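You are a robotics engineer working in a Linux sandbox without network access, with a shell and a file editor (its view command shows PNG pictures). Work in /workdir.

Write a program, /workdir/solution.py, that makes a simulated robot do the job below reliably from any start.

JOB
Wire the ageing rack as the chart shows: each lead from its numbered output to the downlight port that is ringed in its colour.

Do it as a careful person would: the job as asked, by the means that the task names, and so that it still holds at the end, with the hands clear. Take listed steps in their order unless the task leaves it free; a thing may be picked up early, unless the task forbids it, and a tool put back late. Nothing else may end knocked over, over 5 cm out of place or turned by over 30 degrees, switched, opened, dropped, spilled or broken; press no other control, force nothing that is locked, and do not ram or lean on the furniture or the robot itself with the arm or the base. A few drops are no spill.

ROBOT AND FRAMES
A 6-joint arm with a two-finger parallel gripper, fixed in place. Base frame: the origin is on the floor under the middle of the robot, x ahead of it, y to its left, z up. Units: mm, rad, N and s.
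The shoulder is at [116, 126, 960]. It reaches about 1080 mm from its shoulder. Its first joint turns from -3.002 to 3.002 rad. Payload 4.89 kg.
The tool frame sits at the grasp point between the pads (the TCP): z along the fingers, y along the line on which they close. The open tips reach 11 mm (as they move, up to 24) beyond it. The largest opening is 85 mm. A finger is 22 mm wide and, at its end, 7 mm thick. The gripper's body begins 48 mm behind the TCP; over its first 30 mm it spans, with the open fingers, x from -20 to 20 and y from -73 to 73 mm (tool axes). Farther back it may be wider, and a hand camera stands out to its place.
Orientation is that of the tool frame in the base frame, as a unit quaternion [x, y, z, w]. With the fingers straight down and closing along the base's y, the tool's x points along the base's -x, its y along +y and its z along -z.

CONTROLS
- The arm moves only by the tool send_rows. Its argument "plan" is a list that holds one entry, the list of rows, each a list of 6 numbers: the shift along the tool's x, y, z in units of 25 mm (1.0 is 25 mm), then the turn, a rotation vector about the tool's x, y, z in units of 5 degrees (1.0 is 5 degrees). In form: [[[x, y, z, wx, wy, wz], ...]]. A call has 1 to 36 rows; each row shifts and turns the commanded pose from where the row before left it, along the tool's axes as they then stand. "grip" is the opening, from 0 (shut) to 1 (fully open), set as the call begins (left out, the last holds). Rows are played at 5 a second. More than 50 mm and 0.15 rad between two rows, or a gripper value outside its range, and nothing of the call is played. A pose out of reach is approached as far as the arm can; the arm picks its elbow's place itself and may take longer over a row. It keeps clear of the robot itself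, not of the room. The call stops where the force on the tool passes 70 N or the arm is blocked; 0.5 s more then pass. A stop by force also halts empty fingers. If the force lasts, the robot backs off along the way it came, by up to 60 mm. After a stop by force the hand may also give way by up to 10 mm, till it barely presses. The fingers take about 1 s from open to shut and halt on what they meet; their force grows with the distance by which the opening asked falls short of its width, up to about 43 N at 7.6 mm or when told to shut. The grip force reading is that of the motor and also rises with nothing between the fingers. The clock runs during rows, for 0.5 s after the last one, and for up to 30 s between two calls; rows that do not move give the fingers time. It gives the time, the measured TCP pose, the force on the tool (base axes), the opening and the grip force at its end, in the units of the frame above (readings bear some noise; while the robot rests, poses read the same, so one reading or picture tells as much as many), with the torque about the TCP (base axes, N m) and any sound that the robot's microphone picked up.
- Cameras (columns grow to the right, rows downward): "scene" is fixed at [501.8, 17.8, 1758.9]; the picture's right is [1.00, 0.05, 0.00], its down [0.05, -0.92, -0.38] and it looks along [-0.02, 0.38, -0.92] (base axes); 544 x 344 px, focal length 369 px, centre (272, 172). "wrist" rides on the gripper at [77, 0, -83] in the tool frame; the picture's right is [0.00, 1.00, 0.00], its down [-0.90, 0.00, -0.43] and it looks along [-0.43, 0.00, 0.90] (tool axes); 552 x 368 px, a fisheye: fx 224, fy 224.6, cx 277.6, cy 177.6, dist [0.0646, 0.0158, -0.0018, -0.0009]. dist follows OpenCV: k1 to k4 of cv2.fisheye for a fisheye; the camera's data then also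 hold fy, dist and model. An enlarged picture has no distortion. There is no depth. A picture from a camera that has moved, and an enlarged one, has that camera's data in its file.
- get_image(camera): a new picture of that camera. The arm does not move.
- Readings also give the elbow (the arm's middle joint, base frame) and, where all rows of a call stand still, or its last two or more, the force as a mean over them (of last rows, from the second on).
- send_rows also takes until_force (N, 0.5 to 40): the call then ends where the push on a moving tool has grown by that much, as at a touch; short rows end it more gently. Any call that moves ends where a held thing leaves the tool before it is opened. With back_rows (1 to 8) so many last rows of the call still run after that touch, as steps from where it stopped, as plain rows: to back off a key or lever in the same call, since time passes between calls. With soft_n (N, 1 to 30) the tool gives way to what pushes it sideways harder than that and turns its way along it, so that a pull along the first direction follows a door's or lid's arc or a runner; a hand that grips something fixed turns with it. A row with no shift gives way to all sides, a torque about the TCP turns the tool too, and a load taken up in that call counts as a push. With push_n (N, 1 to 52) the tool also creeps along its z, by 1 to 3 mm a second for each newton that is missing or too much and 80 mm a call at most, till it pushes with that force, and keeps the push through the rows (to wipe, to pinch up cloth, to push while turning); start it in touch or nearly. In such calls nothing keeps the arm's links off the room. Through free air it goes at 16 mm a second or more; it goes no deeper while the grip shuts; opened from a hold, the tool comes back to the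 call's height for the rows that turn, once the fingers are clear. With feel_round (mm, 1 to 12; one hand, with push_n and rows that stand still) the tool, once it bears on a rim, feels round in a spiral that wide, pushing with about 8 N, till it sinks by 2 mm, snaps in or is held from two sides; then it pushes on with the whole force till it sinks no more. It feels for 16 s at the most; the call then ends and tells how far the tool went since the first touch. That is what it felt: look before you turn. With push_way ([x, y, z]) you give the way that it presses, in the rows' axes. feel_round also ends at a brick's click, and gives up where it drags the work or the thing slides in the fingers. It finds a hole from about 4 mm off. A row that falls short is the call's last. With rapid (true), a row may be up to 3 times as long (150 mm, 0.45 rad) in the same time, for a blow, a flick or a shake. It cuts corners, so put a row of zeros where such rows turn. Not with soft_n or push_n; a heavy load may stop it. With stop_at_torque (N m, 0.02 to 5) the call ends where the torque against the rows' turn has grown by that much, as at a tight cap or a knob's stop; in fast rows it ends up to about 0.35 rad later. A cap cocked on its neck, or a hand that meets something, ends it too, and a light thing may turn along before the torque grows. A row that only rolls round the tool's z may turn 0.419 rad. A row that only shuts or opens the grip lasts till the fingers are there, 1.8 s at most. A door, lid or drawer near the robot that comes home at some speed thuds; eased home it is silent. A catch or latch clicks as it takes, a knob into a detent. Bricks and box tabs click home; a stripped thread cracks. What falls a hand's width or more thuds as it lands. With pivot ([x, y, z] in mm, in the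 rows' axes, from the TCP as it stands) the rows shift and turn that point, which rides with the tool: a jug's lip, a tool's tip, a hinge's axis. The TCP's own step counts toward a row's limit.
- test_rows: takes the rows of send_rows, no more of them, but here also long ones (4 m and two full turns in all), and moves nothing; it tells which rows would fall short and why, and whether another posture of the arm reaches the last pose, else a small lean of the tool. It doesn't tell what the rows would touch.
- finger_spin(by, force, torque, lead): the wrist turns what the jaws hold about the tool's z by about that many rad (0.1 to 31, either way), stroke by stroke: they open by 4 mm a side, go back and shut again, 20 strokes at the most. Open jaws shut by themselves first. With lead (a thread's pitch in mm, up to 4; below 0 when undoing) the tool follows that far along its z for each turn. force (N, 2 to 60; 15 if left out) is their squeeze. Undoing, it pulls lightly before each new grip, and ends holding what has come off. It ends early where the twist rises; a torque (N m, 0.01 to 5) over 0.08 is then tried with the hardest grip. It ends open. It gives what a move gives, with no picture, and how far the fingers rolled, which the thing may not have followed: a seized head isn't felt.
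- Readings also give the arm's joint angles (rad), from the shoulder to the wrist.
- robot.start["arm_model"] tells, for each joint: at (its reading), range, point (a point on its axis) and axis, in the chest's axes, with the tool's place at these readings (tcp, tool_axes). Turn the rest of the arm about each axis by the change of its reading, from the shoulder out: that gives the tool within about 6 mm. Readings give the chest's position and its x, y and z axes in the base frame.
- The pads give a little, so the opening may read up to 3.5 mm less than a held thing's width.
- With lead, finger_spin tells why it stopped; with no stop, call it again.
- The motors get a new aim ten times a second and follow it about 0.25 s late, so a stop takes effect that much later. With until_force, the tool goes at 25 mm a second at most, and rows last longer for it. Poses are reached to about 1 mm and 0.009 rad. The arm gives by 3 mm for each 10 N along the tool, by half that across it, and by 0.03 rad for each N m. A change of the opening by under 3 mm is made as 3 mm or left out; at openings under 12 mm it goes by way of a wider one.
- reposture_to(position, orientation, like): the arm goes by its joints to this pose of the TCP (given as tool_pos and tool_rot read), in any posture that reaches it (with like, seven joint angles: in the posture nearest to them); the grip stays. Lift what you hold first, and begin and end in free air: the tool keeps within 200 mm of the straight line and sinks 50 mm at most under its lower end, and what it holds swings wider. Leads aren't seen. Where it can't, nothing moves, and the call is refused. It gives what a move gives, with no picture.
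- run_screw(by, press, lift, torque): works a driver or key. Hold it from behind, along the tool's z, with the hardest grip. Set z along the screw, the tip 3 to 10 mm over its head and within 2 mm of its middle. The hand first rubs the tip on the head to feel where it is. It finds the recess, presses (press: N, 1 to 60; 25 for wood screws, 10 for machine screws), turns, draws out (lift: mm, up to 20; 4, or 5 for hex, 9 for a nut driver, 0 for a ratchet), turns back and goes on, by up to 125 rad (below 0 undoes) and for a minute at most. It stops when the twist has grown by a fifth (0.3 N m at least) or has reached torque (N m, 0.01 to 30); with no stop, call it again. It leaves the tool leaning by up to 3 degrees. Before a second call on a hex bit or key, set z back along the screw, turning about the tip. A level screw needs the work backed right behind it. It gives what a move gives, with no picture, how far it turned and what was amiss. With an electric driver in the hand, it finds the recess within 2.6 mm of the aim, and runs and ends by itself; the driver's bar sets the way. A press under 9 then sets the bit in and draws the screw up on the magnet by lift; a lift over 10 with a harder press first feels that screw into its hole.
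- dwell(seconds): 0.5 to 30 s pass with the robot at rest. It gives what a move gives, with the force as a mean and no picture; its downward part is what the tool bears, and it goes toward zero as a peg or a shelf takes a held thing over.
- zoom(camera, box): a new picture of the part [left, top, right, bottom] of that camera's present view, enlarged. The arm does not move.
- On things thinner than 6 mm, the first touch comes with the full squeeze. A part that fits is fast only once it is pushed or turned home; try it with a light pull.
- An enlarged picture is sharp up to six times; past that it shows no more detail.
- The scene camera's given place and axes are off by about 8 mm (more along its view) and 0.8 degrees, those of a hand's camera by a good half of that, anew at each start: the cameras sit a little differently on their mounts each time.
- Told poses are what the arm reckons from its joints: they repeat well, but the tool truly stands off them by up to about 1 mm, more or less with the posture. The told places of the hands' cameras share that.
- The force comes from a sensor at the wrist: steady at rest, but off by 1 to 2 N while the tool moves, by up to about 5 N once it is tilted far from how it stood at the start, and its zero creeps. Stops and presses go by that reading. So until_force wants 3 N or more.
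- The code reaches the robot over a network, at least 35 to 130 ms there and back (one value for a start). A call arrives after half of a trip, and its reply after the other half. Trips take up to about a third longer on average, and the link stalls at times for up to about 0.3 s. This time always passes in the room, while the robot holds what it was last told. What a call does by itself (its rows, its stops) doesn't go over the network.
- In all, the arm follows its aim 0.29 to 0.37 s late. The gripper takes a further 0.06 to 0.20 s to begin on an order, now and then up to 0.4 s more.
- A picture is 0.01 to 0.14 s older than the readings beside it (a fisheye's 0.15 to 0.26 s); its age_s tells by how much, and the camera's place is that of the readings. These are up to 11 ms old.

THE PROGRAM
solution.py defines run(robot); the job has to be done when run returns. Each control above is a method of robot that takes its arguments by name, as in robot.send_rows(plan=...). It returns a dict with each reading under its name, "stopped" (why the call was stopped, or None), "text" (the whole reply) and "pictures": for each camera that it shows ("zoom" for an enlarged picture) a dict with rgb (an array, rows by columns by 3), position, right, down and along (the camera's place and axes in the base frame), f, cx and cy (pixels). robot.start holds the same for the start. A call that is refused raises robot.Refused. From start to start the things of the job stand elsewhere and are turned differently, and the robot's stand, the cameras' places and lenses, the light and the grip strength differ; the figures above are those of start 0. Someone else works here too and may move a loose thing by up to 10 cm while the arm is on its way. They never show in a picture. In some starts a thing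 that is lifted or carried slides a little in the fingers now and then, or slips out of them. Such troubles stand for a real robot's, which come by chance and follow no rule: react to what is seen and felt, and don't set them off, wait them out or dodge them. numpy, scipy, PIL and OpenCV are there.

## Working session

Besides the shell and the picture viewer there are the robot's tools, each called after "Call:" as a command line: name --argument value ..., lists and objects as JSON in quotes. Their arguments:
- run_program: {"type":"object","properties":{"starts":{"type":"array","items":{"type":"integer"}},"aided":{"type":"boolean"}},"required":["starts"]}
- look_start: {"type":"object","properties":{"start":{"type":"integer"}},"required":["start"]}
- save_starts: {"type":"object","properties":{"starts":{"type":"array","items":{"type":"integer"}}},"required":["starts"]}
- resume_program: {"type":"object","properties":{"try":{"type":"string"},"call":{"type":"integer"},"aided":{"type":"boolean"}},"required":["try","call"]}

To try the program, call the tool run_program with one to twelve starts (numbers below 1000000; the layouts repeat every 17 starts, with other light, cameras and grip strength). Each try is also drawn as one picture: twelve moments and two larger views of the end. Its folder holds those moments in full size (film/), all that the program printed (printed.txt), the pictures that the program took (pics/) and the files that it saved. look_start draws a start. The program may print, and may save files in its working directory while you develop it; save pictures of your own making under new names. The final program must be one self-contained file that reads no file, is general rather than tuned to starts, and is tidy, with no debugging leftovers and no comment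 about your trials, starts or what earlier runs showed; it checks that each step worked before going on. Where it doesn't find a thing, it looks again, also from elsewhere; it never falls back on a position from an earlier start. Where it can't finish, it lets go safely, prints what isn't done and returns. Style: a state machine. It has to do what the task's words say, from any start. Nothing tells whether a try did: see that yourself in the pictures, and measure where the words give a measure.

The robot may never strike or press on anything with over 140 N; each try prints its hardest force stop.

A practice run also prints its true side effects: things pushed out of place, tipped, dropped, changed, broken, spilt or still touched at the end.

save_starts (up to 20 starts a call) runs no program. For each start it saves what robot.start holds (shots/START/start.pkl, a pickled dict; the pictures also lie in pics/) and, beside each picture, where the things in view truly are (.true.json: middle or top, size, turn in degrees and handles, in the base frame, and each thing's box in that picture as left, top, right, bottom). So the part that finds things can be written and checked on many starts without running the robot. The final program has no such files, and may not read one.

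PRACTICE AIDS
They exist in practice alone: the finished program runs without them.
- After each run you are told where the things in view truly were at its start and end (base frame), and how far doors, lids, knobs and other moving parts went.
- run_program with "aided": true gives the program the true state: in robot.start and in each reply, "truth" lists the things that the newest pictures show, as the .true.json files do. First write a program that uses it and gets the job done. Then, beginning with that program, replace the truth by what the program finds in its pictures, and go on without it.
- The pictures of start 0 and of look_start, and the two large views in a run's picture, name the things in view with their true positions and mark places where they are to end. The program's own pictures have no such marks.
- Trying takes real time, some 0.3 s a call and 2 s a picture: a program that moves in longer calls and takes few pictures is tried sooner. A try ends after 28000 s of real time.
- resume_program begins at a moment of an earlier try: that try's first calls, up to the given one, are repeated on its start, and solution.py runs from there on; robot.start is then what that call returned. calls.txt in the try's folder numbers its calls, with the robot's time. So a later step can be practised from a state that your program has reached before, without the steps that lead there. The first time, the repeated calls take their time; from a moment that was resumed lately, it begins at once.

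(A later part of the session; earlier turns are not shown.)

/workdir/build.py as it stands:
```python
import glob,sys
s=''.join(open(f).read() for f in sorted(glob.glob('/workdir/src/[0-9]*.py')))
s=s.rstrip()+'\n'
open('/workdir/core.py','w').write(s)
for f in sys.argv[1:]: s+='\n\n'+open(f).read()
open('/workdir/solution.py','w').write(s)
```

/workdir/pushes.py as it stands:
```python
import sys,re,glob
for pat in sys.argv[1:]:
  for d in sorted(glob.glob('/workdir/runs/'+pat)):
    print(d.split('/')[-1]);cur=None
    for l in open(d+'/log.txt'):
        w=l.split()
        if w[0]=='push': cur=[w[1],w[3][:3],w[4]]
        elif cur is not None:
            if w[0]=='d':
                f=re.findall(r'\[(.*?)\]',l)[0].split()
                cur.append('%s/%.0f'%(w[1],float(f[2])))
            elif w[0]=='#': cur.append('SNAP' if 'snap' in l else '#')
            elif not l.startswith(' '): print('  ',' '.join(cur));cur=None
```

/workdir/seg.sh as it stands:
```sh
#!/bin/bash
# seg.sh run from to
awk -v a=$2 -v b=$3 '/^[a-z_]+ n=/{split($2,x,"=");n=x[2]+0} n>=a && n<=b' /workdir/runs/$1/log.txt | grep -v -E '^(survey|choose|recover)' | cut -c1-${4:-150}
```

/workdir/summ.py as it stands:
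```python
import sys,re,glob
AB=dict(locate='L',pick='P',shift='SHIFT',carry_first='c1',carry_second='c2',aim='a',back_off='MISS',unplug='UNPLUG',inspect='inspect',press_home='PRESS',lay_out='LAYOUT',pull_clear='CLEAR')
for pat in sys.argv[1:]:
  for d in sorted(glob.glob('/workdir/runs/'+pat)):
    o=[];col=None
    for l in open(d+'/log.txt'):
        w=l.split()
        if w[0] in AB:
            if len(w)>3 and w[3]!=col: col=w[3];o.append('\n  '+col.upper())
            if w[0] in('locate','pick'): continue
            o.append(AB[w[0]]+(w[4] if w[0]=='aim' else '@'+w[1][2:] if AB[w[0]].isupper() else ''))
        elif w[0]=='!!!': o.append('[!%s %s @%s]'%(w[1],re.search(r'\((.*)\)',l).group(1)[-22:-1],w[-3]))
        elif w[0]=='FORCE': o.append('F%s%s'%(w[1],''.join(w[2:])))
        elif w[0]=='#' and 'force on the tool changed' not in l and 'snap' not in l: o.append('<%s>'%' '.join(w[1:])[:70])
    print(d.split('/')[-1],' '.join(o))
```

```bash
cd /workdir && ./seg.sh 011_start5 0 655 130 | grep -v 'stopped in row'
```

```text
push n=537 t=1049 green 5
      d 2.1 [1.  0.8 5.6] [ 0.6 -0.2] 11.9
      d 3.8 [ 0.4  1.3 10.5] [ 0.3 -0.4] 11.9
      d 4.7 [ 0.1  1.8 16.1] [ 0.8 -0.7] 11.9
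      d 6.8 [ 0.4  2.1 20.8] [ 1.3 -0.7] 11.9
      d 11.9 [ 0.6  2.3 20.7] [ 0.5 -0.6] 11.9
      d 11.8 [1.8 0.6 0.5] [ 0.4 -0.5] 11.9
press_home n=544 t=1058 green 
      d 5.1 [ 0.5 -0.2  3.1] [-0.6  0.1] 6.3
      d 5.4 [0.4 0.6 8.7] [-0.4 -0. ] 6.3
      d 5.7 [ 0.1  0.6 17.5] [ 0.4 -0.3] 6.3
      # 551  ['heard: snap']
      d 9.9 [ 0.2  0.9 18. ] [ 0.1 -0.7] 6.3
      d 10.0 [-0.8  2.  24.8] [-0.1 -0.6] 6.3
release n=554 t=1073 green 
locate n=563 t=1090 green 
!!! locate Trouble('the plug was not made out from near by') n= 569 w 85.0
!!! choose Trouble('no loose green plug was seen') n= 576 w 85.0
unplug n=583 t=1119 green 
      d 9.2 [1.  0.4 0.4] [-0.9 -0. ] 11.9
      FORCE 589 [-0.1, -0.4, -10.4]
      d 8.9 [ -0.4  -0.2 -10.4] [-1.  -0.2] 11.9
      FORCE 590 [-1.2, -1.5, -10.6]
      d 4.5 [ -1.9  -0.2 -10.6] [-0.3 -0.2] 11.9
      # 591  ['heard: pop']
      d -5.4 [ 1.5  0.2 -0.2] [-0.4  0.2] 11.9
      d -5.4 [ 1.5  0.2 -0.2] [-0.4  0.2] 11.9
      d -35.4 [ 1.3 -0.  -0.2] [-0.3  0.2] 11.9
pull_clear n=593 t=1143 green 
carry_first n=594 t=1158 green 
   fit [597] [-94.8 -70.5 136.8] h127 p-89.4 [0.77] moved [0.1 0.  0.2] [ 0.3 -0.4  2.5] err [ 0.3 -0.4  1.2] 3
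   hold [ 1.5  0.  25.2] 52.3 w 11.9
aim n=597 t=1168 green 5
      d -0.2 [ 1.2 -0.4  0.5] [-12.3   0.2] 11.9
push n=601 t=1176 green 5
      d 2.4 [1.1 0.2 5.9] [0.7 0.1] 11.9
      d 3.9 [ 0.1 -0.1 10.8] [ 0.7 -0.2] 11.9
      d 5.0 [ 0.6  0.6 17.1] [ 1.1 -0.5] 11.9
      d 6.8 [ 1.6  0.9 20.8] [ 2.1 -0.5] 11.9
      d 11.7 [ 2.  -0.  20.7] [ 1.8 -0.4] 11.9
      d 11.8 [ 1.5 -0.1  0.9] [ 1.4 -0.4] 11.9
press_home n=608 t=1185 green 
      d 6.0 [ 1.1 -0.2  1. ] [-0.2 -0.3] 8.0
      d 6.3 [0.7 0.1 6.9] [ 0.1 -0.2] 8.4
      d 6.5 [ 1.6  0.1 13.2] [ 0.6 -0.6] 8.4
      d 6.0 [ 0.2  1.3 22.4] [ 0.5 -0.4] 5.6
      d 6.1 [-1.1  1.8 29.4] [ 0.6 -0.6] 5.6
      # 617  ['heard: snap']
      d 9.7 [-3.3  0.8 33.4] [ 0.4 -0.6] 5.6
      d 9.8 [-5.2  2.5 41. ] [ 0.4 -0.5] 5.6
release n=620 t=1203 green 
locate n=629 t=1220 green 
   fit [631, 633] [-110.4   93.1    5.6] h25 p-0.7 [0.99, 1.0] moved [ 0.7 -0.1  0.3] [ -0.2   2.  -10. ] err [-0.2  1.2 -0.6] 90
pick n=633 t=1226 green 
   fit [635] [-110.5   93.7    5.7] h25 p-0.8 [1.0] moved [-0.2  0.6  0.1] [-0.2 -0.   4.6] err [ 0.   0.6 -0.7] 90
carry_second n=639 t=1237 green 
   fit [641] [-130.2  175.1  201.1] h-3 p-88.6 [0.88] moved [-0.4  0.1  0.1] [ 0.3  1.2 -1. ] err [ 0.2 -0.9 -0.5] 2
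   hold [ 0.7  0.  24.2] 50.9 w 12.2
aim n=642 t=1248 green 10
      d 1.3 [ 1.1 -0.3  0.7] [-12.4   0.3] 12.2
push n=646 t=1256 green 10
      d 3.2 [ 1.  -2.7  3.4] [ 0.4 -0.4] 11.9
      d 5.5 [ 1.3 -1.9  7.6] [ 0.5 -0.4] 11.9
      # 649  ['heard: snap']
      d 9.6 [ 1.1 -1.8  9.7] [ 0.3 -0.4] 11.9
      d 9.8 [-1.  -1.  16.3] [ 0.3 -0.3] 11.9
release n=652 t=1263 green 
inspect n=655 t=1269
   fit [657] [  0.  385.   47.9] h-113 p-90.0 [0.65] moved [0.  0.  0.1] [-0.  -0.  -7.3] err [ 0.4 -0.3  0.3] 1
   fit [657] [  0.  314.9  49. ] h-81 p-89.7 [0.61] moved [ 0.   0.1 -1. ] [-0.3  0.1  7.7] err [-0.4 -0.3  1.4] 0
   fit [657] [ -0.  174.9  47.7] h-83 p-89.9 [0.51] moved [-0.   0.1  0.3] [-0.1  0.  11.5] err [0.4 0.3 0.1] 2
   fit [657] [  0.  245.   48.1] h88 p-89.7 [0.5] moved [ 0.  -0.  -0.1] [ 0.3  0.  -4.9] err [ 0.3 -0.2  0.5] 1
   fit [659] [ -0.  108.1  68.5] h129 p-89.0 [0.64] moved [-0.  -0.1 -0.5] [ 0.8 -0.6 -2.3] err [ 0.4 -0.   0.9] 1
   fit [659] [   0.  -108.    68.9] h62 p-89.7 [0.93] moved [ 0.  -0.  -0.9] [ 0.3  0.1 19.9] err [0.4 0.2 1.2] 1
   fit [659] [ 0.  36.  68.6] h85 p-90.0 [0.97] moved [ 0.   0.  -0.6] [ 0.   0.  -5.5] err [0.3 0.  1. ] 1
   fit [659] [  0.  -72.1  69.2] h-70 p-89.7 [0.91] moved [ 0.   0.1 -1.2] [-0.3  0.1 11.7] err [ 0.2 -0.7  0.6] 2
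   fit [659] [ 0.  72.  68.8] h108 p-89.9 [0.92] moved [ 0.   0.  -0.8] [  0.1  -0.  -19.4] err [-0.4 -0.2  1.2] 1
   fit [659] [  0. -36.  69.] h-125 p-90.0 [0.73] moved [ 0. -0. -1.] [-0.  -0.  -3.9]
   fit [659] [ 0.  -0.  68.5] h-67 p-89.7 [0.75] moved [ 0.   0.  -0.5] [-0.3  0.1 -5.4] err [-0.4  0.   0.8] 0
   fit [661] [  -0.1 -244.6   47.8] h-89 p-89.5 [0.6] moved [-0.1 -0.4  0.2] [-0.5  0.   4.6] err [-0.3  0.1  0.2] 0
   fit [661] [   0.  -314.8   46.8] h108 p-90.0 [0.64] moved [ 0.  -0.2  1.2] [ 0.  -0.   5.6]
   fit [661] [  -0.1 -174.8   47.4] h121 p-89.7 [0.73] moved [-0.1 -0.2  0.6] [  0.2  -0.1 -14.3] err [ 0.4  0.  -0.2] 0
```

```bash
cd /workdir && python build.py dbg.py
```

```text
(no output)
```

Call:
run_program --starts '[171,174,175,176,178,179,181,182,183,184,185,186]' --aided true

```text
start 171: the program ran to its end; ended at 1147 s after 584 calls; force stops 0; side effects: none; picture: runs/012_start171/film.png
truly, at the start (base frame, mm): red lead middle [553.0, 327.0, 743.0]; red plug middle [674.0, 321.0, 746.0], turned -105.0 degrees; red plug middle [660.0, 271.0, 746.0], turned -105.0 degrees; yellow lead middle [597.0, 473.0, 743.0]; yellow plug middle [718.0, 472.0, 746.0], turned -103.0 degrees; yellow plug middle [707.0, 421.0, 746.0], turned -103.0 degrees; blue lead middle [620.0, 40.0, 743.0]; blue plug middle [727.0, 96.0, 746.0], turned -75.0 degrees; blue plug middle [741.0, 46.0, 746.0], turned -75.0 degrees; green lead middle [631.0, 238.0, 743.0]; green plug middle [755.0, 245.0, 746.0], turned -104.0 degrees; green plug middle [743.0, 195.0, 746.0], turned -104.0 degrees; black lead middle [599.0, -114.0, 743.0]; black plug middle [718.0, -93.0, 746.0], turned -91.0 degrees; black plug middle [717.0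, -145.0, 746.0], turned -93.0 degrees; orange lead middle [565.0, -47.0, 744.0]
truly, at the end (base frame, mm): red lead middle [833.0, 307.0, 830.0]; red plug middle [815.0, 188.0, 808.0], turned 81.0 degrees; red plug middle [815.0, 465.0, 788.0], turned 36.0 degrees; yellow lead middle [864.0, 259.0, 854.0]; yellow plug middle [816.0, 395.0, 789.0], turned 88.0 degrees; blue lead middle [871.0, 238.0, 818.0]; blue plug middle [815.0, 152.0, 808.0], turned -83.0 degrees; blue plug middle [815.0, 325.0, 788.0], turned 91.0 degrees; green lead middle [855.0, 130.0, 832.0]; green plug middle [815.0, 8.0, 808.0], turned 117.0 degrees; green plug middle [815.0, 255.0, 788.0], turned -29.0 degrees; black lead middle [861.0, -34.0, 833.0]; black plug middle [815.0, 79.0, 809.0], turned 74.0 degrees; black plug middle [815.0, -95.0, 788.0], turned 66.0 degrees; orange lead middle [876.0, -102.0, 817.0]; orange plug middle [815.0, -165.0, 788.0], turned -92.0 degrees
shift: there is no room to take the plug
shift: there is no room to take the plug
shift: there is no room to take the plug
shift: there is no room to take the plug
shift: there is no room to take the plug
filled 14 sim 1146 real 1337 cpu 49

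start 174: the program ran to its end; ended at 996 s after 494 calls; force stops 0; side effects: none; picture: runs/012_start174/film.png
truly, at the start (base frame, mm): red lead middle [432.0, 586.0, 743.0]; red plug middle [499.0, 687.0, 746.0], turned -47.0 degrees; red plug middle [535.0, 650.0, 746.0], turned -46.0 degrees; yellow lead middle [370.0, 545.0, 744.0]; yellow plug middle [368.0, 667.0, 746.0], turned -12.0 degrees; yellow plug middle [420.0, 655.0, 746.0], turned -14.0 degrees; blue lead middle [555.0, 445.0, 745.0]; blue plug middle [662.0, 497.0, 746.0], turned -78.0 degrees; blue plug middle [679.0, 442.0, 746.0], turned -78.0 degrees; green lead middle [584.0, 474.0, 743.0]; green plug middle [592.0, 598.0, 746.0], turned -18.0 degrees; green plug middle [643.0, 577.0, 746.0], turned -15.0 degrees; black lead middle [742.0, 202.0, 743.0]; black plug middle [748.0, 323.0, 746.0], turned -16.0 degrees; black plug middle [798.0, 309.0, 746.0], turned -15.0 degrees; orange lead middle [686.0, 329.0, 743.0]
truly, at the end (base frame, mm): red lead middle [589.0, 772.0, 862.0]; red plug middle [460.0, 835.0, 788.0], turned 131.0 degrees; yellow lead middle [623.0, 705.0, 850.0]; yellow plug middle [509.0, 785.0, 788.0], turned 129.0 degrees; yellow plug middle [706.0, 588.0, 808.0], turned 131.0 degrees; blue lead middle [593.0, 679.0, 816.0]; blue plug middle [558.0, 736.0, 788.0], turned 150.0 degrees; green lead middle [718.0, 638.0, 833.0]; green plug middle [608.0, 686.0, 789.0], turned -174.0 degrees; black lead middle [847.0, 517.0, 836.0]; black plug middle [732.0, 563.0, 808.0], turned 108.0 degrees; black plug middle [856.0, 439.0, 788.0], turned 74.0 degrees; orange lead middle [899.0, 483.0, 813.0]; orange plug middle [808.0, 486.0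, 808.0], turned 131.0 degrees; orange plug middle [905.0, 389.0, 788.0], turned 136.0 degrees; purple lead middle [886.0, 472.0, 820.0]
filled 14 sim 996 real 1152 cpu 43

start 175: the program ran to its end; ended at 1066 s after 529 calls; force stops 0; side effects: none; picture: runs/012_start175/film.png
truly, at the start (base frame, mm): red lead middle [451.0, 546.0, 743.0]; red plug middle [447.0, 668.0, 746.0], turned -11.0 degrees; red plug middle [498.0, 658.0, 746.0], turned -11.0 degrees; yellow lead middle [229.0, 653.0, 743.0]; yellow plug middle [306.0, 746.0, 746.0], turned -52.0 degrees; yellow plug middle [338.0, 705.0, 746.0], turned -52.0 degrees; blue lead middle [510.0, 439.0, 743.0]; blue plug middle [598.0, 522.0, 746.0], turned -57.0 degrees; blue plug middle [626.0, 478.0, 746.0], turned -58.0 degrees; green lead middle [438.0, 373.0, 744.0]; green plug middle [486.0, 487.0, 747.0], turned -34.0 degrees; green plug middle [534.0, 448.0, 746.0], turned -38.0 degrees; black lead middle [634.0, 277.0, 743.0]; black plug middle [733.0, 343.0, 746.0], turned -62.0 degrees; black plug middle [754.0, 301.0, 746.0], turned -73.0 degrees; orange lead middle [553.0, 317.0, 743.0]
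truly, at the end (base frame, mm): red lead middle [518.0, 759.0, 830.0]; red plug middle [585.0, 639.0, 809.0], turned 144.0 degrees; red plug middle [389.0, 834.0, 788.0], turned -22.0 degrees; yellow lead middle [570.0, 720.0, 835.0]; yellow plug middle [636.0, 588.0, 808.0], turned 138.0 degrees; yellow plug middle [439.0, 785.0, 788.0], turned 42.0 degrees; blue lead middle [535.0, 645.0, 821.0]; blue plug middle [488.0, 735.0, 788.0], turned 63.0 degrees; green lead middle [628.0, 600.0, 838.0]; green plug middle [538.0, 686.0, 788.0], turned 122.0 degrees; black lead middle [767.0, 513.0, 831.0]; black plug middle [661.0, 562.0, 808.0], turned 110.0 degrees; black plug middle [785.0, 439.0, 788.0], turned 135.0 degrees; orange lead middle [811.0, 481.0, 807.0]; orange plug middle [834.0, 389.0, 788.0], turned 135.0 degrees; orange plug middle [738.0, 486.0, 809.0], turned -78.0 degrees
filled 14 sim 1066 real 1411 cpu 43

start 176: the program ran to its end; ended at 1226 s after 593 calls; force stops 0; side effects: none; picture: runs/012_start176/film.png
truly, at the start (base frame, mm): red lead middle [382.0, 486.0, 742.0]; red plug middle [443.0, 591.0, 746.0], turned -43.0 degrees; red plug middle [481.0, 556.0, 746.0], turned -43.0 degrees; yellow lead middle [318.0, 642.0, 743.0]; yellow plug middle [394.0, 736.0, 746.0], turned -51.0 degrees; yellow plug middle [427.0, 696.0, 746.0], turned -51.0 degrees; blue lead middle [556.0, 430.0, 743.0]; blue plug middle [623.0, 534.0, 746.0], turned -45.0 degrees; blue plug middle [657.0, 493.0, 746.0], turned -44.0 degrees; green lead middle [483.0, 504.0, 743.0]; green plug middle [566.0, 598.0, 746.0], turned -63.0 degrees; green plug middle [589.0, 552.0, 746.0], turned -63.0 degrees; black lead middle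 [663.0, 294.0, 743.0]; black plug middle [774.0, 343.0, 746.0], turned -79.0 degrees; black plug middle [784.0, 292.0, 746.0], turned -79.0 degrees; orange lead middle [613.0, 394.0, 744.0]
truly, at the end (base frame, mm): red lead middle [569.0, 743.0, 814.0]; red plug middle [459.0, 835.0, 788.0], turned 134.0 degrees; yellow lead middle [618.0, 709.0, 838.0]; yellow plug middle [510.0, 786.0, 789.0], turned 154.0 degrees; yellow plug middle [706.0, 588.0, 808.0], turned 136.0 degrees; blue lead middle [648.0, 715.0, 830.0]; blue plug middle [558.0, 736.0, 788.0], turned -80.0 degrees; green lead middle [727.0, 633.0, 828.0]; green plug middle [608.0, 686.0, 788.0], turned -87.0 degrees; green plug middle [783.0, 512.0, 808.0], turned 136.0 degrees; black lead middle [834.0, 506.0, 830.0]; black plug middle [732.0, 563.0, 808.0], turned 108.0 degrees; black plug middle [855.0, 439.0, 789.0], turned 105.0 degrees; orange lead middle [870.0, 440.0, 819.0]; orange plug middle [905.0, 389.0, 788.0], turned 136.0 degrees; orange plug middle [808.0, 486.0, 808.0], turned -78.0 degrees
pick: the fingers shut on nothing
filled 14 sim 1226 real 1408 cpu 50

start 178: the program ran to its end; ended at 1207 s after 615 calls; force stops 0; side effects: none; picture: runs/012_start178/film.png
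truly, at the start (base frame, mm): red lead middle [347.0, 680.0, 743.0]; red plug middle [420.0, 780.0, 746.0], turned -44.0 degrees; red plug middle [447.0, 742.0, 746.0], turned -47.0 degrees; yellow lead middle [172.0, 733.0, 743.0]; yellow plug middle [254.0, 822.0, 746.0], turned -55.0 degrees; yellow plug middle [284.0, 780.0, 746.0], turned -55.0 degrees; blue lead middle [487.0, 516.0, 744.0]; blue plug middle [557.0, 615.0, 746.0], turned -47.0 degrees; blue plug middle [591.0, 578.0, 746.0], turned -51.0 degrees; green lead middle [428.0, 621.0, 744.0]; green plug middle [511.0, 709.0, 746.0], turned 140.0 degrees; green plug middle [531.0, 668.0, 746.0], turned 108.0 degrees; black lead middle [622.0, 328.0, 743.0]; black plug middle [697.0, 416.0, 746.0], turned -43.0 degrees; black plug middle [735.0, 381.0, 746.0], turned -43.0 degrees; orange lead middle [513.0, 457.0, 743.0]
truly, at the end (base frame, mm): red lead middle [457.0, 847.0, 816.0]; red plug middle [354.0, 940.0, 788.0], turned 134.0 degrees; yellow lead middle [534.0, 823.0, 819.0]; yellow plug middle [600.0, 694.0, 808.0], turned 144.0 degrees; yellow plug middle [403.0, 891.0, 788.0], turned 40.0 degrees; blue lead middle [549.0, 832.0, 823.0]; blue plug middle [453.0, 841.0, 788.0], turned 131.0 degrees; green lead middle [628.0, 739.0, 826.0]; green plug middle [502.0, 792.0, 788.0], turned 156.0 degrees; black lead middle [741.0, 646.0, 820.0]; black plug middle [750.0, 545.0, 788.0], turned 140.0 degrees; black plug middle [626.0, 668.0, 809.0], turned 122.0 degrees; orange lead middle [792.0, 593.0, 829.0]; orange plug middle [702.0, 592.0, 808.0], turned 135.0 degrees; orange plug middle [800.0, 495.0, 789.0], turned 98.0 degrees; purple lead middle [745.0, 571.0, 823.0]
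back_off: the plug did not go home
filled 14 sim 1207 real 1507 cpu 44

start 179: the program ran to its end; ended at 1047 s after 524 calls; force stops 0; side effects: none; picture: runs/012_start179/film.png
truly, at the start (base frame, mm): red lead middle [433.0, 423.0, 743.0]; red plug middle [445.0, 544.0, 746.0], turned -16.0 degrees; red plug middle [496.0, 526.0, 746.0], turned -16.0 degrees; yellow lead middle [258.0, 475.0, 742.0]; yellow plug middle [326.0, 576.0, 746.0], turned -46.0 degrees; yellow plug middle [362.0, 538.0, 746.0], turned -46.0 degrees; blue lead middle [492.0, 316.0, 743.0]; blue plug middle [586.0, 393.0, 746.0], turned -63.0 degrees; blue plug middle [610.0, 347.0, 746.0], turned -63.0 degrees; green lead middle [445.0, 375.0, 744.0]; green plug middle [515.0, 475.0, 746.0], turned -49.0 degrees; green plug middle [550.0, 435.0, 746.0], turned -50.0 degrees; black lead middle [777.0, 122.0, 745.0]; black plug middle [768.0, 239.0, 746.0], turned -12.0 degrees; black plug middle [822.0, 239.0, 746.0], turned -14.0 degrees; orange lead middle [607.0, 273.0, 743.0]
truly, at the end (base frame, mm): red lead middle [550.0, 648.0, 831.0]; red plug middle [424.0, 729.0, 788.0], turned 131.0 degrees; red plug middle [620.0, 533.0, 808.0], turned 48.0 degrees; yellow lead middle [577.0, 600.0, 850.0]; yellow plug middle [474.0, 679.0, 788.0], turned 158.0 degrees; yellow plug middle [671.0, 482.0, 808.0], turned 135.0 degrees; blue lead middle [631.0, 609.0, 817.0]; blue plug middle [523.0, 630.0, 788.0], turned 123.0 degrees; green lead middle [704.0, 531.0, 837.0]; green plug middle [748.0, 406.0, 808.0], turned 136.0 degrees; green plug middle [573.0, 580.0, 788.0], turned 117.0 degrees; black lead middle [805.0, 448.0, 824.0]; black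 plug middle [820.0, 333.0, 788.0], turned 138.0 degrees; black plug middle [697.0, 456.0, 808.0], turned 138.0 degrees; orange lead middle [814.0, 364.0, 819.0]; orange plug middle [772.0, 379.0, 810.0], turned 118.0 degrees
filled 14 sim 1047 real 1250 cpu 46

start 181: the program ran to its end; ended at 1294 s after 659 calls; force stops 0; side effects: none; picture: runs/012_start181/film.png
truly, at the start (base frame, mm): red lead middle [404.0, 493.0, 743.0]; red plug middle [448.0, 607.0, 746.0], turned -33.0 degrees; red plug middle [491.0, 578.0, 746.0], turned -33.0 degrees; yellow lead middle [279.0, 645.0, 743.0]; yellow plug middle [335.0, 753.0, 746.0], turned -40.0 degrees; yellow plug middle [375.0, 719.0, 746.0], turned -40.0 degrees; blue lead middle [534.0, 397.0, 743.0]; blue plug middle [603.0, 497.0, 746.0], turned -47.0 degrees; blue plug middle [639.0, 459.0, 746.0], turned -47.0 degrees; green lead middle [437.0, 424.0, 743.0]; green plug middle [504.0, 527.0, 746.0], turned -46.0 degrees; green plug middle [540.0, 489.0, 746.0], turned -46.0 degrees; black lead middle [599.0, 234.0, 743.0]; black plug middle [664.0, 337.0, 746.0], turned -45.0 degrees; black plug middle [701.0, 300.0, 746.0], turned -44.0 degrees; orange lead middle [684.0, 271.0, 743.0]
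truly, at the end (base frame, mm): red lead middle [542.0, 713.0, 822.0]; red plug middle [424.0, 799.0, 788.0], turned 134.0 degrees; yellow lead middle [601.0, 676.0, 827.0]; yellow plug middle [671.0, 552.0, 808.0], turned 136.0 degrees; yellow plug middle [474.0, 749.0, 788.0], turned -20.0 degrees; blue lead middle [620.0, 651.0, 810.0]; blue plug middle [523.0, 700.0, 788.0], turned 126.0 degrees; green lead middle [678.0, 577.0, 818.0]; green plug middle [573.0, 650.0, 788.0], turned 119.0 degrees; black lead middle [779.0, 509.0, 820.0]; black plug middle [820.0, 403.0, 788.0], turned 135.0 degrees; black plug middle [696.0, 527.0, 808.0], turned -68.0 degrees; orange lead middle [862.0, 455.0, 807.0]; orange plug middle [870.0, 354.0, 788.0], turned 135.0 degrees; orange plug middle [773.0, 450.0, 808.0], turned 108.0 degrees; purple lead middle [823.0, 427.0, 836.0]
choose: no loose purple plug was seen
filled 14 sim 1294 real 1726 cpu 48

start 182: the program ran to its end; ended at 958 s after 484 calls; force stops 0; side effects: none; picture: runs/012_start182/film.png
truly, at the start (base frame, mm): red lead middle [332.0, 470.0, 743.0]; red plug middle [381.0, 581.0, 746.0], turned -36.0 degrees; red plug middle [423.0, 550.0, 746.0], turned -36.0 degrees; yellow lead middle [274.0, 564.0, 743.0]; yellow plug middle [320.0, 676.0, 746.0], turned -35.0 degrees; yellow plug middle [363.0, 646.0, 746.0], turned -35.0 degrees; blue lead middle [425.0, 316.0, 744.0]; blue plug middle [525.0, 381.0, 746.0], turned -67.0 degrees; blue plug middle [546.0, 336.0, 746.0], turned -69.0 degrees; green lead middle [396.0, 385.0, 744.0]; green plug middle [452.0, 493.0, 746.0], turned -39.0 degrees; green plug middle [492.0, 459.0, 746.0], turned -41.0 degrees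; black lead middle [695.0, 134.0, 743.0]; black plug middle [737.0, 248.0, 746.0], turned -32.0 degrees; black plug middle [781.0, 221.0, 746.0], turned -32.0 degrees; orange lead middle [505.0, 245.0, 743.0]
truly, at the end (base frame, mm): red lead middle [464.0, 632.0, 817.0]; red plug middle [549.0, 533.0, 809.0], turned -43.0 degrees; red plug middle [354.0, 728.0, 788.0], turned 135.0 degrees; yellow lead middle [536.0, 614.0, 831.0]; yellow plug middle [601.0, 482.0, 809.0], turned 135.0 degrees; yellow plug middle [403.0, 679.0, 788.0], turned 45.0 degrees; blue lead middle [554.0, 614.0, 839.0]; blue plug middle [453.0, 630.0, 788.0], turned -147.0 degrees; blue plug middle [575.0, 507.0, 808.0], turned 136.0 degrees; green lead middle [629.0, 537.0, 851.0]; green plug middle [503.0, 581.0, 791.0], turned -174.0 degrees; black lead middle [730.0, 404.0, 835.0]; black plug middle [626.0, 456.0, 808.0], turned 104.0 degrees; black plug middle [750.0, 333.0, 788.0], turned 122.0 degrees; orange lead middle [773.0, 366.0, 828.0]; orange plug middle [799.0, 283.0, 788.0], turned 135.0 degrees
filled 14 sim 958 real 1197 cpu 38

start 183: the program ran to its end; ended at 1840 s after 879 calls; force stops 2, the hardest at 84 N; side effects: none; picture: runs/012_start183/film.png
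truly, at the start (base frame, mm): red lead middle [267.0, 571.0, 743.0]; red plug middle [276.0, 693.0, 746.0], turned -17.0 degrees; red plug middle [326.0, 677.0, 746.0], turned -17.0 degrees; yellow lead middle [57.0, 690.0, 743.0]; yellow plug middle [161.0, 753.0, 746.0], turned -71.0 degrees; yellow plug middle [178.0, 704.0, 746.0], turned -71.0 degrees; blue lead middle [393.0, 350.0, 743.0]; blue plug middle [408.0, 471.0, 746.0], turned -19.0 degrees; blue plug middle [457.0, 454.0, 746.0], turned -19.0 degrees; green lead middle [337.0, 469.0, 743.0]; green plug middle [349.0, 590.0, 746.0], turned -18.0 degrees; green plug middle [398.0, 574.0, 746.0], turned -18.0 degrees; black lead middle [513.0, 279.0, 745.0]; black plug middle [619.0, 337.0, 746.0], turned -74.0 degrees; black plug middle [634.0, 287.0, 746.0], turned -73.0 degrees; orange lead middle [521.0, 276.0, 744.0]
truly, at the end (base frame, mm): red lead middle [374.0, 744.0, 831.0]; red plug middle [248.0, 835.0, 788.0], turned -10.0 degrees; red plug middle [443.0, 639.0, 808.0], turned 125.0 degrees; yellow lead middle [428.0, 719.0, 838.0]; yellow plug middle [297.0, 785.0, 788.0], turned 45.0 degrees; blue lead middle [441.0, 717.0, 803.0]; blue plug middle [346.0, 735.0, 788.0], turned -162.0 degrees; blue plug middle [468.0, 614.0, 809.0], turned 147.0 degrees; green lead middle [528.0, 637.0, 832.0]; green plug middle [571.0, 512.0, 809.0], turned 136.0 degrees; green plug middle [396.0, 686.0, 788.0], turned 132.0 degrees; black lead middle [543.0, 521.0, 823.0]; black plug middle [520.0, 562.0, 808.0], turned 145.0 degrees; black plug middle [643.0, 438.0, 789.0], turned -136.0 degrees; orange lead middle [652.0, 477.0, 817.0]; orange plug middle [596.0, 486.0, 808.0], turned 111.0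 degrees
pull_clear: a move ended early (stopped in row 36: the force on the tool changed by as much as was asked; the commanded pose now lies on the row's line, as far along as the tool got)
press_home: a move ended early (stopped in row 10: the force on the tool changed by as much as was asked; the commanded pose now lies on the row's line, as far along as the tool got)
choose: no loose purple plug was seen
pull_clear: a move ended early (stopped in row 21: the force on the tool changed by as much as was asked; the commanded pose now lies on the row's line, as far along as the tool got)
pull_clear: a move ended early (stopped in row 29: the held thing left the tool; the commanded pose is now the measured one)
pull_clear: a move ended early (stopped in row 29: the held thing left the tool; the commanded pose is now the measured one)
pull_clear: a move ended early (stopped in row 30: the held thing left the tool; the commanded pose is now the measured one)
pull_clear: a move ended early (stopped in row 31: the held thing left the tool; the commanded pose is now the measured one)
carry_second: a move ended early (stopped in row 34: the force on the tool passed its limit at 84 N (the readings are from after the stop); the commanded pose is now the measured one)
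carry_second: a move ended early (stopped in row 32: the force on the tool passed its limit at 80 N (the readings are from after the stop); the commanded pose is now the measured one)
filled 14 sim 1840 real 2197 cpu 83

start 184: the program ran to its end; ended at 1010 s after 505 calls; force stops 0; side effects: none; picture: runs/012_start184/film.png
truly, at the start (base frame, mm): red lead middle [282.0, 415.0, 743.0]; red plug middle [317.0, 531.0, 746.0], turned -29.0 degrees; red plug middle [362.0, 506.0, 746.0], turned -29.0 degrees; yellow lead middle [141.0, 601.0, 743.0]; yellow plug middle [212.0, 699.0, 746.0], turned -48.0 degrees; yellow plug middle [246.0, 661.0, 746.0], turned -48.0 degrees; blue lead middle [399.0, 353.0, 743.0]; blue plug middle [468.0, 452.0, 746.0], turned -47.0 degrees; blue plug middle [504.0, 414.0, 746.0], turned -47.0 degrees; green lead middle [350.0, 461.0, 747.0]; green plug middle [423.0, 553.0, 746.0], turned -48.0 degrees; green plug middle [458.0, 514.0, 746.0], turned -48.0 degrees; black lead middle [557.0, 270.0, 743.0]; black plug middle [638.0, 361.0, 746.0], turned -54.0 degrees; black plug middle [669.0, 319.0, 746.0], turned -54.0 degrees; orange lead middle [481.0, 348.0, 743.0]
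truly, at the end (base frame, mm): red lead middle [403.0, 720.0, 834.0]; red plug middle [282.0, 799.0, 788.0], turned 135.0 degrees; red plug middle [478.0, 603.0, 812.0], turned 147.0 degrees; yellow lead middle [428.0, 650.0, 823.0]; yellow plug middle [332.0, 750.0, 788.0], turned 161.0 degrees; yellow plug middle [529.0, 551.0, 811.0], turned 141.0 degrees; blue lead middle [485.0, 685.0, 811.0]; blue plug middle [504.0, 578.0, 808.0], turned 144.0 degrees; blue plug middle [382.0, 700.0, 788.0], turned 43.0 degrees; green lead middle [524.0, 561.0, 816.0]; green plug middle [431.0, 651.0, 788.0], turned 129.0 degrees; black lead middle [664.0, 517.0, 824.0]; black plug middle [679.0, 403.0, 788.0], turned 135.0 degrees; black plug middle [555.0, 527.0, 808.0], turned 112.0 degrees; orange lead middle [710.0, 443.0, 817.0]; orange plug middle [631.0, 451.0, 808.0], turned -75.0 degrees
filled 14 sim 1010 real 1333 cpu 41

start 185: the program ran to its end; ended at 1046 s after 544 calls; force stops 0; side effects: none; picture: runs/012_start185/film.png
truly, at the start (base frame, mm): red lead middle [288.0, 654.0, 743.0]; red plug middle [344.0, 762.0, 746.0], turned -40.0 degrees; red plug middle [384.0, 728.0, 746.0], turned -40.0 degrees; yellow lead middle [221.0, 710.0, 743.0]; yellow plug middle [272.0, 820.0, 746.0], turned -37.0 degrees; yellow plug middle [314.0, 789.0, 746.0], turned -37.0 degrees; blue lead middle [442.0, 443.0, 745.0]; blue plug middle [475.0, 562.0, 746.0], turned -25.0 degrees; blue plug middle [517.0, 536.0, 746.0], turned -24.0 degrees; green lead middle [357.0, 595.0, 743.0]; green plug middle [433.0, 690.0, 746.0], turned -51.0 degrees; green plug middle [466.0, 650.0, 746.0], turned -51.0 degrees; black lead middle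 [534.0, 310.0, 743.0]; black plug middle [615.0, 401.0, 746.0], turned -54.0 degrees; black plug middle [645.0, 359.0, 746.0], turned -54.0 degrees; orange lead middle [467.0, 422.0, 743.0]
truly, at the end (base frame, mm): red lead middle [426.0, 804.0, 811.0]; red plug middle [318.0, 905.0, 788.0], turned -35.0 degrees; red plug middle [514.0, 709.0, 808.0], turned 126.0 degrees; yellow lead middle [498.0, 796.0, 856.0]; yellow plug middle [565.0, 659.0, 808.0], turned 145.0 degrees; yellow plug middle [368.0, 857.0, 790.0], turned 133.0 degrees; blue lead middle [509.0, 747.0, 821.0]; blue plug middle [417.0, 806.0, 789.0], turned 135.0 degrees; blue plug middle [540.0, 684.0, 809.0], turned 146.0 degrees; green lead middle [576.0, 706.0, 834.0]; green plug middle [467.0, 757.0, 788.0], turned -169.0 degrees; black lead middle [699.0, 586.0, 836.0]; black plug middle [590.0, 633.0, 808.0], turned 119.0 degrees; black plug middle [715.0, 509.0, 788.0], turned 130.0 degrees; orange lead middle [751.0, 551.0, 806.0]; orange plug middle [667.0, 557.0, 808.0], turned 137.0 degrees
pick: the plug is not where it was
filled 14 sim 1046 real 1231 cpu 47

start 186: the program ran to its end; ended at 1002 s after 514 calls; force stops 0; side effects: none; picture: runs/012_start186/film.png
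truly, at the start (base frame, mm): red lead middle [299.0, 456.0, 743.0]; red plug middle [353.0, 567.0, 746.0], turned -37.0 degrees; red plug middle [392.0, 532.0, 746.0], turned -40.0 degrees; yellow lead middle [184.0, 671.0, 743.0]; yellow plug middle [229.0, 784.0, 746.0], turned -34.0 degrees; yellow plug middle [272.0, 755.0, 746.0], turned -34.0 degrees; blue lead middle [455.0, 422.0, 743.0]; blue plug middle [517.0, 527.0, 746.0], turned -43.0 degrees; blue plug middle [555.0, 491.0, 746.0], turned -43.0 degrees; green lead middle [382.0, 498.0, 743.0]; green plug middle [424.0, 611.0, 746.0], turned -33.0 degrees; green plug middle [468.0, 584.0, 746.0], turned -33.0 degrees; black lead middle [614.0, 215.0, 743.0]; black plug middle [631.0, 335.0, 746.0], turned -20.0 degrees; black plug middle [680.0, 317.0, 746.0], turned -20.0 degrees; orange lead middle [505.0, 339.0, 743.0]
truly, at the end (base frame, mm): red lead middle [433.0, 738.0, 817.0]; red plug middle [514.0, 639.0, 808.0], turned 148.0 degrees; red plug middle [319.0, 835.0, 789.0], turned -45.0 degrees; yellow lead middle [498.0, 717.0, 829.0]; yellow plug middle [368.0, 785.0, 788.0], turned 40.0 degrees; blue lead middle [522.0, 716.0, 819.0]; blue plug middle [418.0, 736.0, 788.0], turned -48.0 degrees; green lead middle [588.0, 638.0, 828.0]; green plug middle [468.0, 686.0, 791.0], turned -141.0 degrees; black lead middle [704.0, 516.0, 830.0]; black plug middle [591.0, 562.0, 809.0], turned 114.0 degrees; black plug middle [714.0, 439.0, 788.0], turned 109.0 degrees; orange lead middle [742.0, 483.0, 807.0]; orange plug middle [764.0, 389.0, 788.0], turned 135.0 degrees; purple lead middle [709.0, 453.0, 830.0]; purple plug middle [616.0, 537.0, 808.0], turned 163.0 degrees
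filled 14 sim 1002 real 1180 cpu 41
```

```bash
cd /workdir && python summ.py '012*' | tr -d '\n' | sed 's/012_/\n012_/g; s/  */ /g' | cut -c1-1300; echo; python pushes.py 012_start184; ./seg.sh 012_start184 490 600 140
```

```text
012_start171 ORANGE c1 a6 c2 a12 BLUE c1 a9 c2 a1 BLACK c1 a3 c2 a11 RED c1 a0 GREEN c1 a5 RED c2 a7 GREEN SHIFT@321 [!shift room to take the plug @321] SHIFT@332 [!shift room to take the plug @332] SHIFT@343 [!shift room to take the plug @343] SHIFT@354 [!shift room to take the plug @354] SHIFT@365 [!shift room to take the plug @365] UNPLUG@372 <379 ['heard: pop']> CLEAR@382 c1 a5 c2 a10 YELLOW c1 a2 c2 a8 PRESS@495 PURPLE c1 a4 c2 a13 inspect
012_start174 ORANGE c1 a12 <60 ['out of reach, approached as far as the arm can: row 27 (row 27: j> c2 a6 BLUE c1 a9 PURPLE c1 a13 BLUE c2 a1 PURPLE <196 ['out of reach, approached as far as the arm can: row 19 (row 19: > c2 a4 BLACK c1 a3 c2 a11 GREEN c1 a5 c2 a10 YELLOW c1 a8 c2 a2 RED c1 a0 c2 a7 inspect
012_start175 ORANGE c1 a12 c2 a6 PRESS@79 BLACK c1 a3 BLUE CLEAR@141 c1 a1 GREEN c1 a10 BLACK c2 a11 BLUE c2 <246 ['heard: thud']> a9 GREEN SHIFT@272 RED CLEAR@298 c1 a0 c2 a7 GREEN c2 a5 YELLOW c1 a2 c2 a8 PURPLE c1 a13 c2 a4 inspect
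012_start176 BLACK c1 a3 ORANGE CLEAR@65 c1 a12 BLACK c2 a11 ORANGE SHIFT@126 c2 a6 BLUE SHIFT@180 GREEN c1 a5 c2 a10 BLUE SHIFT@267 RED c1 a7 c2 a0 YELLOW c1 a2 c2 a8 PURPLE c1 a4 c2 a13 BLUE [!pick ngers shut on nothing @498] LAYOUT@506 c1 a1 c2 a9 inspect
012_start178 BLACK c1 a3 c2 a11 <81 stopped in row 2: the arm was blocked (forearm on something outside> MISS@85 a11 <99 stopped in row 1: the arm was blocked; the commanded pose is now th> <103 stopped in row 2: the arm was blocked; the commanded pose is now t> MISS@103 a11 MISS@113 a11 <127 stopped in row 3: the arm was blocked (forearm on something outsid> <131 stopped in row 2: the arm was blocked; the commanded pose is now t> MISS@131 a11 MISS@141 a11 <153 stopped in row 3: the arm was blocked; the commanded pose is now t> MISS@158 F162[0.5,0.3,9.0] [!back_off plug did not go home @164] c2 a11 GREEN c1 a5 c2 a10 RED c1 a7 <312 ['out of reach, approached as far as the arm can: row 16 (row 16: > c2 a0 YELLOW c1 a2 c2 a8 PURPLE c1 a4 c2 a13 ORANGE CLEAR@485 c1 a6 c2 a12 BLUE c1 a1 c2 a9 inspect
012_start179 ORANGE c1 a12 MISS@42 a12 PRESS@57 c2 a6 BLUE c1 a9 c2 a1 GREEN c1 a10 c2 a5 RED c1 a7 c2 a0 YELLOW c1 a2 c2 a8 BLACK CLEAR@378 c1 a11 c2 a3 PURPLE SHIFT@438 c1 a13 c2 F501[11.0,-2.5,4.1] a4 inspect
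012_start181 BLUE c1 a9 F64[-3.6,-0.1,7.2] c2 a1 BLACK c1 a11 c2 a3 ORANGE c1 a12 SHIFT@191 c2 a6 GREEN c1 a10 c2 a5 RED c1 a7 c2 a0 YELLOW c1 a2 c2 a8 PURPLE c1 a13 c2 a4 inspect PRESS@520 inspect PRESS@548 <553 stopped in row 3: the held thing left the tool; the commanded pose> [!choose purple plug was seen @566] UNPLUG@573 F579[-0.5,-0.6,-9.9] <580 ['heard: pop']> CLEAR@584 c1 a13 c2 a4 PRESS@634 inspect
012_start182 ORANGE c1 a12 c2 a6 BLACK c1 a3 c2 a11 RED c1 a7 c2 a0 YELLOW c1 a2 c2 a8 PURPLE c1 a13 c2 a4 BLUE CLEAR@354 c1 a1 c2 a9 GREEN c1 a5 c2 a10 inspect
012_start183 BLUE c1 a1 c2 a9 ORANGE c1 a12 PRESS@110 SHIFT@132 c2 a6 BLACK c1 a3 PRESS@206 GREEN c1 a10 c2 a5 BLACK CLEAR@297 F298[-1.0,5.9,-8.0] [!pull_clear long as the tool got) @298] RED c1 a0 c2 a7 PRESS@366 YELLOW c1 a2 c2 a8 PURPLE c1 a13 c2 a4 PRESS@508 [!press_home long as the tool got) @510] [!choose purple plug was seen @518] UNPLUG@525 F531[-2.1,-0.5,-14.3] <532 ['heard: pop']> CLEAR@535 [!pull_clear long as the tool got) @536] BLACK CLEAR@557 c1 a3 c2 a11 PURPLE CLEAR@624 <625 stopped in row 29: the held thing left the tool; the commanded pos> [!pull_clear now the measured one) @625] CLEAR@642 <643 stopped in row 29: the held thing left the tool; the commanded pos> [!pull_clear now the measured one) @643] CLEAR@660 <661 stopped in row 30: the held thing left the tool; the commanded pos> [!pull_clear now the measured one) @661] CLEAR@678 <679 stopped in row 31: the held thing left the tool; the commanded pos> [!pull_clear now the measured one) @679] CLEAR@696 c1 a4 SHIFT@725 c2 <752 stopped in row 34: the force on the tool passed its limit at 84 N > F752[-0.2,24.1,-6.7] [!carry_second now the measured one) @752] F754[8.3,-3.2,3.9] SHIFT@767 SHIFT@787 c2 <814 stopped in row 32: the force on the tool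 passed its limit at 80 N > [!carry_second now the measured one) @814]
012_start184 ORANGE c1 a12 c2 a6 BLUE c1 a1 c2 a9 BLACK CLEAR@162 c1 a11 c2 a3 GREEN c1 a10 c2 a5 RED c1 a7 c2 a0 PRESS@339 YELLOW c1 a2 PRESS@383 c2 a8 PURPLE c1 a13 c2 F479[8.7,-2.2,0.8] a4 inspect
012_start185 BLUE c1 a9 [!pick g is not where it was @61] c2 a1 ORANGE c1 a12 c2 a6 GREEN c1 a5 c2 a10 BLACK c1 a3 c2 a11 RED c1 a0 c2 a7 YELLOW c1 a2 c2 a8 PURPLE c1 a4 c2 a13 inspect PRESS@515 inspect
012_start186 ORANGE c1 a12 c2 a6 BLUE c1 a1 c2 a9 BLACK c1 a3 c2 a11 YELLOW c1 a2 c2 a8 PURPLE c1 a13 c2 a4 RED c1 a0 c2 a7 GREEN c1 a5 c2 a10 PRESS@485 inspect

012_start184
   n=39 ora 12 2.5/7 4.6/12 7.6/16 SNAP 9.9/21 12.0/24
   n=72 ora 6 2.1/9 4.1/14 5.6/21 SNAP 10.5/18 13.2/23
   n=106 blu 1 3.6/7 5.7/12 SNAP 10.2/12 10.2/21
   n=137 blu 9 2.3/9 4.2/14 5.0/18 SNAP 10.3/18 10.6/26
   n=172 bla 11 3.5/5 5.6/12 SNAP 9.8/13 9.9/22
   n=203 bla 3 2.6/7 4.8/12 SNAP 8.3/13 9.8/20
   n=235 gre 10 2.0/9 4.3/13 5.3/18 SNAP 10.0/19 12.1/24
   n=268 gre 5 2.5/10 4.1/13 5.5/19 SNAP 10.2/21 13.1/24
   n=301 red 7 2.4/9 4.4/13 SNAP 8.9/14 9.9/19
   n=333 red 0 3.6/7 5.5/12 6.8/18 8.1/24 12.5/24 12.3/5
   n=377 yel 2 1.9/10 4.3/13 5.6/19 8.5/24 12.1/24 12.2/6
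   n=420 yel 8 3.2/6 5.1/11 SNAP 8.5/12 10.0/19
   n=452 pur 13 2.9/9 4.4/14 5.4/19 SNAP 9.6/20 12.6/24
   n=485 pur 4 2.0/10 4.5/14 5.5/20 8.4/24 SNAP 9.4/31 10.2/38
release n=493 t=987 purple 
inspect n=496 t=992
   fit [498] [  0.1 384.8  47.4] h-62 p-89.6 [0.62] moved [0.1 0.2 0.6] [-0.4  0.2 -4.5] err [ 0.1 -0.1 -1.1] 0
   fit [498] [  0.1 314.6  48.7] h112 p-89.8 [0.58] moved [ 0.1  0.4 -0.7] [ 0.2 -0.1 17.1] err [ 0.6 -0.5  0.1] 1
   fit [498] [ -0.1 174.9  47.1] h64 p-88.9 [0.74] moved [-0.1  0.1  0.9] [ 1.   0.3 16.1] err [ 0.7 -0.3 -1.5] 1
   fit [498] [ -0.  244.9  47.7] h84 p-89.7 [0.59] moved [-0.   0.1  0.3] [ 0.3  0.1 -8.9] err [ 0.6  0.8 -0.9] 0
   fit [500] [ -0.2 108.4  69.9] h-59 p-88.9 [0.8] moved [-0.2 -0.4 -1.9] [ -1.1   0.4 -26. ] err [-0.2  0.6 -2.6] 3
   fit [500] [  -0.  -108.    68.3] h53 p-89.6 [0.76] moved [-0.   0.  -0.3] [ 0.4  0.1 28.2]
   fit [500] [ 0.1 35.8 69.5] h101 p-89.7 [0.9] moved [ 0.1  0.2 -1.5] [  0.3  -0.  -12.3] err [-1.2  0.7 -2.1] 4
   fit [500] [ -0.2 -72.5  68.5] h65 p-89.2 [0.58] moved [-0.2  0.5 -0.5] [ 0.7  0.2 15.3] err [-0.9  0.3 -1.1] 3
   fit [500] [ 0.1 71.9 67.3] h130 p-89.7 [0.76] moved [0.1 0.1 0.7] [  0.2  -0.1 -18.9] err [ 0.4  0.3 -1.2] 1
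   fit [500] [ -0.  -36.1  66.2] h105 p-89.9 [0.67] moved [-0.   0.1  1.8] [ 0.1 -0.   9. ]
   fit [500] [ 0.  -0.1 68.3] h54 p-89.8 [0.85] moved [ 0.   0.1 -0.3] [0.1 0.1 8.7] err [ 0.5  0.3 -0.2] 1
   fit [502] [  -0.  -245.    47.7] h83 p-89.7 [0.51] moved [-0.  -0.   0.3] [0.3 0.  1.3]
   fit [502] [   0.2 -314.4   47.3] h-108 p-88.5 [0.65] moved [ 0.2 -0.6  0.7] [-1.5 -0.4  6.6]
   fit [502] [   0.  -175.1   47.2] h100 p-89.8 [0.73] moved [0.  0.1 0.8] [  0.2  -0.  -18.5] err [-0.1  0.7 -1.3] 0
finish n=502 t=1004
```

```bash
cd /workdir && cat > pushes.py <<'E'
import sys,re,glob
ALL='-a' in sys.argv
for pat in sys.argv[1:]:
  for d in sorted(glob.glob('/workdir/runs/'+pat)):
    cur=None
    for l in open(d+'/log.txt'):
        w=l.split()
        if cur is not None:
            if w[0]=='d':
                f=re.findall(r'\[(.*?)\]',l)[0].split()
                cur.append('%s/%.0f'%(w[1],float(f[2]))+('w'+w[-1] if cur[0]=='PRESS' else ''))
            elif w[0]=='#': cur.append('SNAP' if 'snap' in l else '#')
            elif not l.startswith(' '):
                if ALL or 'SNAP' not in cur or cur[0]=='PRESS': print(d.split('start')[-1],' '.join(cur))
                cur=None
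        if w[0]=='push': cur=[w[1],w[3][:3],w[4]]
        if w[0]=='press_home': cur=['PRESS',w[1]]
E
python pushes.py '012*' | grep -v ^178; python pushes.py 012_start182 -a | grep gre;  python pushes.py 012_start185 -a | grep yel; python pushes.py 012_start179 -a | grep ora
```

```text
171 n=487 yel 8 2.5/7 4.0/12 5.2/18 6.8/23 10.3/23 13.5/26 13.5/2
171 PRESS n=495 5.3/3w7.9 5.8/11w7.9 5.9/18w6.5 SNAP 8.2/20w6.5 9.3/26w6.5
175 n=72 ora 6 2.4/4 3.9/10 4.8/15 5.7/20 11.0/21 11.1/-1
175 PRESS n=79 5.2/-0w7.7 5.6/6w7.7 6.1/13w8.0 SNAP 9.3/16w6.8 9.3/23w6.8
179 n=39 ora 12 0.4/16 0.5/21 0.4/9
179 n=50 ora 12 2.3/11 4.0/16 5.2/23 7.2/26 11.3/27 11.4/6
179 PRESS n=57 5.2/7w8.1 5.7/13w7.8 6.0/21w8.4 SNAP 8.8/7w6.8 8.7/14w6.8
181 n=358 red 0 2.4/7 4.3/12 5.6/18 6.8/23 7.6/30 8.5/36 9.3/42 9.8/49
181 n=497 pur 4 2.3/8 4.0/13 4.7/18 5.4/25 6.2/32 6.5/38 7.8/46 8.5/52
181 PRESS n=520 5.7/2w6.4 6.1/8w6.4 6.3/17w6.4 8.0/21w6.4 8.1/29w6.4 8.2/36w6.4 SNAP 9.4/42w6.9 18.7/35w10.3
181 PRESS n=548 # 2.1/8w7.6 8.8/4w7.1 11.5/7w7.6 11.5/4w7.6
181 n=625 pur 4 2.1/6 4.1/12 5.0/17 5.9/24 6.9/29 10.4/31 13.0/36 12.7/2
181 PRESS n=634 1.8/9w6.4 4.1/13w6.4 6.8/15w6.9 7.1/22w6.9 7.3/31w7.1 7.4/39w7.1 7.2/46w7.1 7.3/53w7.1 6.9/3w6.9
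182 n=460 gre 10 2.4/8 3.8/13 5.2/21 7.9/23 9.2/28 10.0/35 10.3/44 10.5/54
183 n=104 ora 12 1.7/9 3.9/13 5.6/21 8.6/23 12.8/22 12.9/5
183 PRESS n=110 5.5/3w8.0 5.8/12w7.6 5.9/20w7.6 SNAP 10.0/22w8.4 10.1/31w7.6
183 n=199 bla 3 1.8/7 4.1/13 5.0/20 7.9/22 12.3/23 12.2/-0
183 PRESS n=206 5.1/3w8.0 5.6/9w8.0 14.5/2w12.0 14.5/2w12.0
183 n=359 red 7 1.9/10 4.1/14 5.2/19 7.4/22 11.7/23 11.7/4
183 PRESS n=366 5.4/2w7.6 5.9/10w7.6 6.1/18w8.0 6.1/26w8.4 SNAP 25.2/1w12.0 25.3/6w12.0
183 n=501 pur 4 1.5/8 4.2/12 5.7/18 7.8/22 11.0/24 11.2/2
183 PRESS n=508 #
184 n=333 red 0 3.6/7 5.5/12 6.8/18 8.1/24 12.5/24 12.3/5
184 PRESS n=339 5.6/4w8.0 6.0/13w7.6 6.5/21w7.6 7.7/28w7.6 SNAP 9.0/34w7.6 9.2/42w7.6
184 n=377 yel 2 1.9/10 4.3/13 5.6/19 8.5/24 12.1/24 12.2/6
184 PRESS n=383 6.2/6w7.6 6.6/14w8.0 6.8/22w8.4 SNAP 8.5/27w8.0 9.3/36w8.0
185 n=423 yel 8 2.2/6 3.6/11 4.9/16 5.9/21 6.9/27 9.9/31 10.3/36 10.6/43 10.8/49
185 PRESS n=515 5.7/2w7.2 7.2/8w7.2 7.3/14w7.2 7.5/21w7.2 7.3/28w7.7 SNAP 14.5/24w10.9 14.7/31w10.9
186 n=476 gre 10 2.2/6 5.3/8 6.3/14 7.4/20 9.1/24 10.9/29 11.3/37 11.4/-1
186 PRESS n=485 5.5/-1w7.7 7.3/5w8.0 7.6/12w8.4 8.4/19w8.4 8.4/26w5.9 8.5/34w5.9 8.5/41w5.9 SNAP 9.0/49w5.9
182 n=429 gre 5 2.6/7 4.5/12 SNAP 8.8/12 9.8/19
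182 n=460 gre 10 2.4/8 3.8/13 5.2/21 7.9/23 9.2/28 10.0/35 10.3/44 10.5/54
185 n=390 yel 2 1.8/9 4.7/12 5.7/17 SNAP 9.7/18 9.8/26
185 n=423 yel 8 2.2/6 3.6/11 4.9/16 5.9/21 6.9/27 9.9/31 10.3/36 10.6/43 10.8/49
179 n=39 ora 12 0.4/16 0.5/21 0.4/9
179 n=50 ora 12 2.3/11 4.0/16 5.2/23 7.2/26 11.3/27 11.4/6
179 n=92 ora 6 2.8/10 5.2/13 6.7/18 SNAP 9.5/23 10.7/28
```

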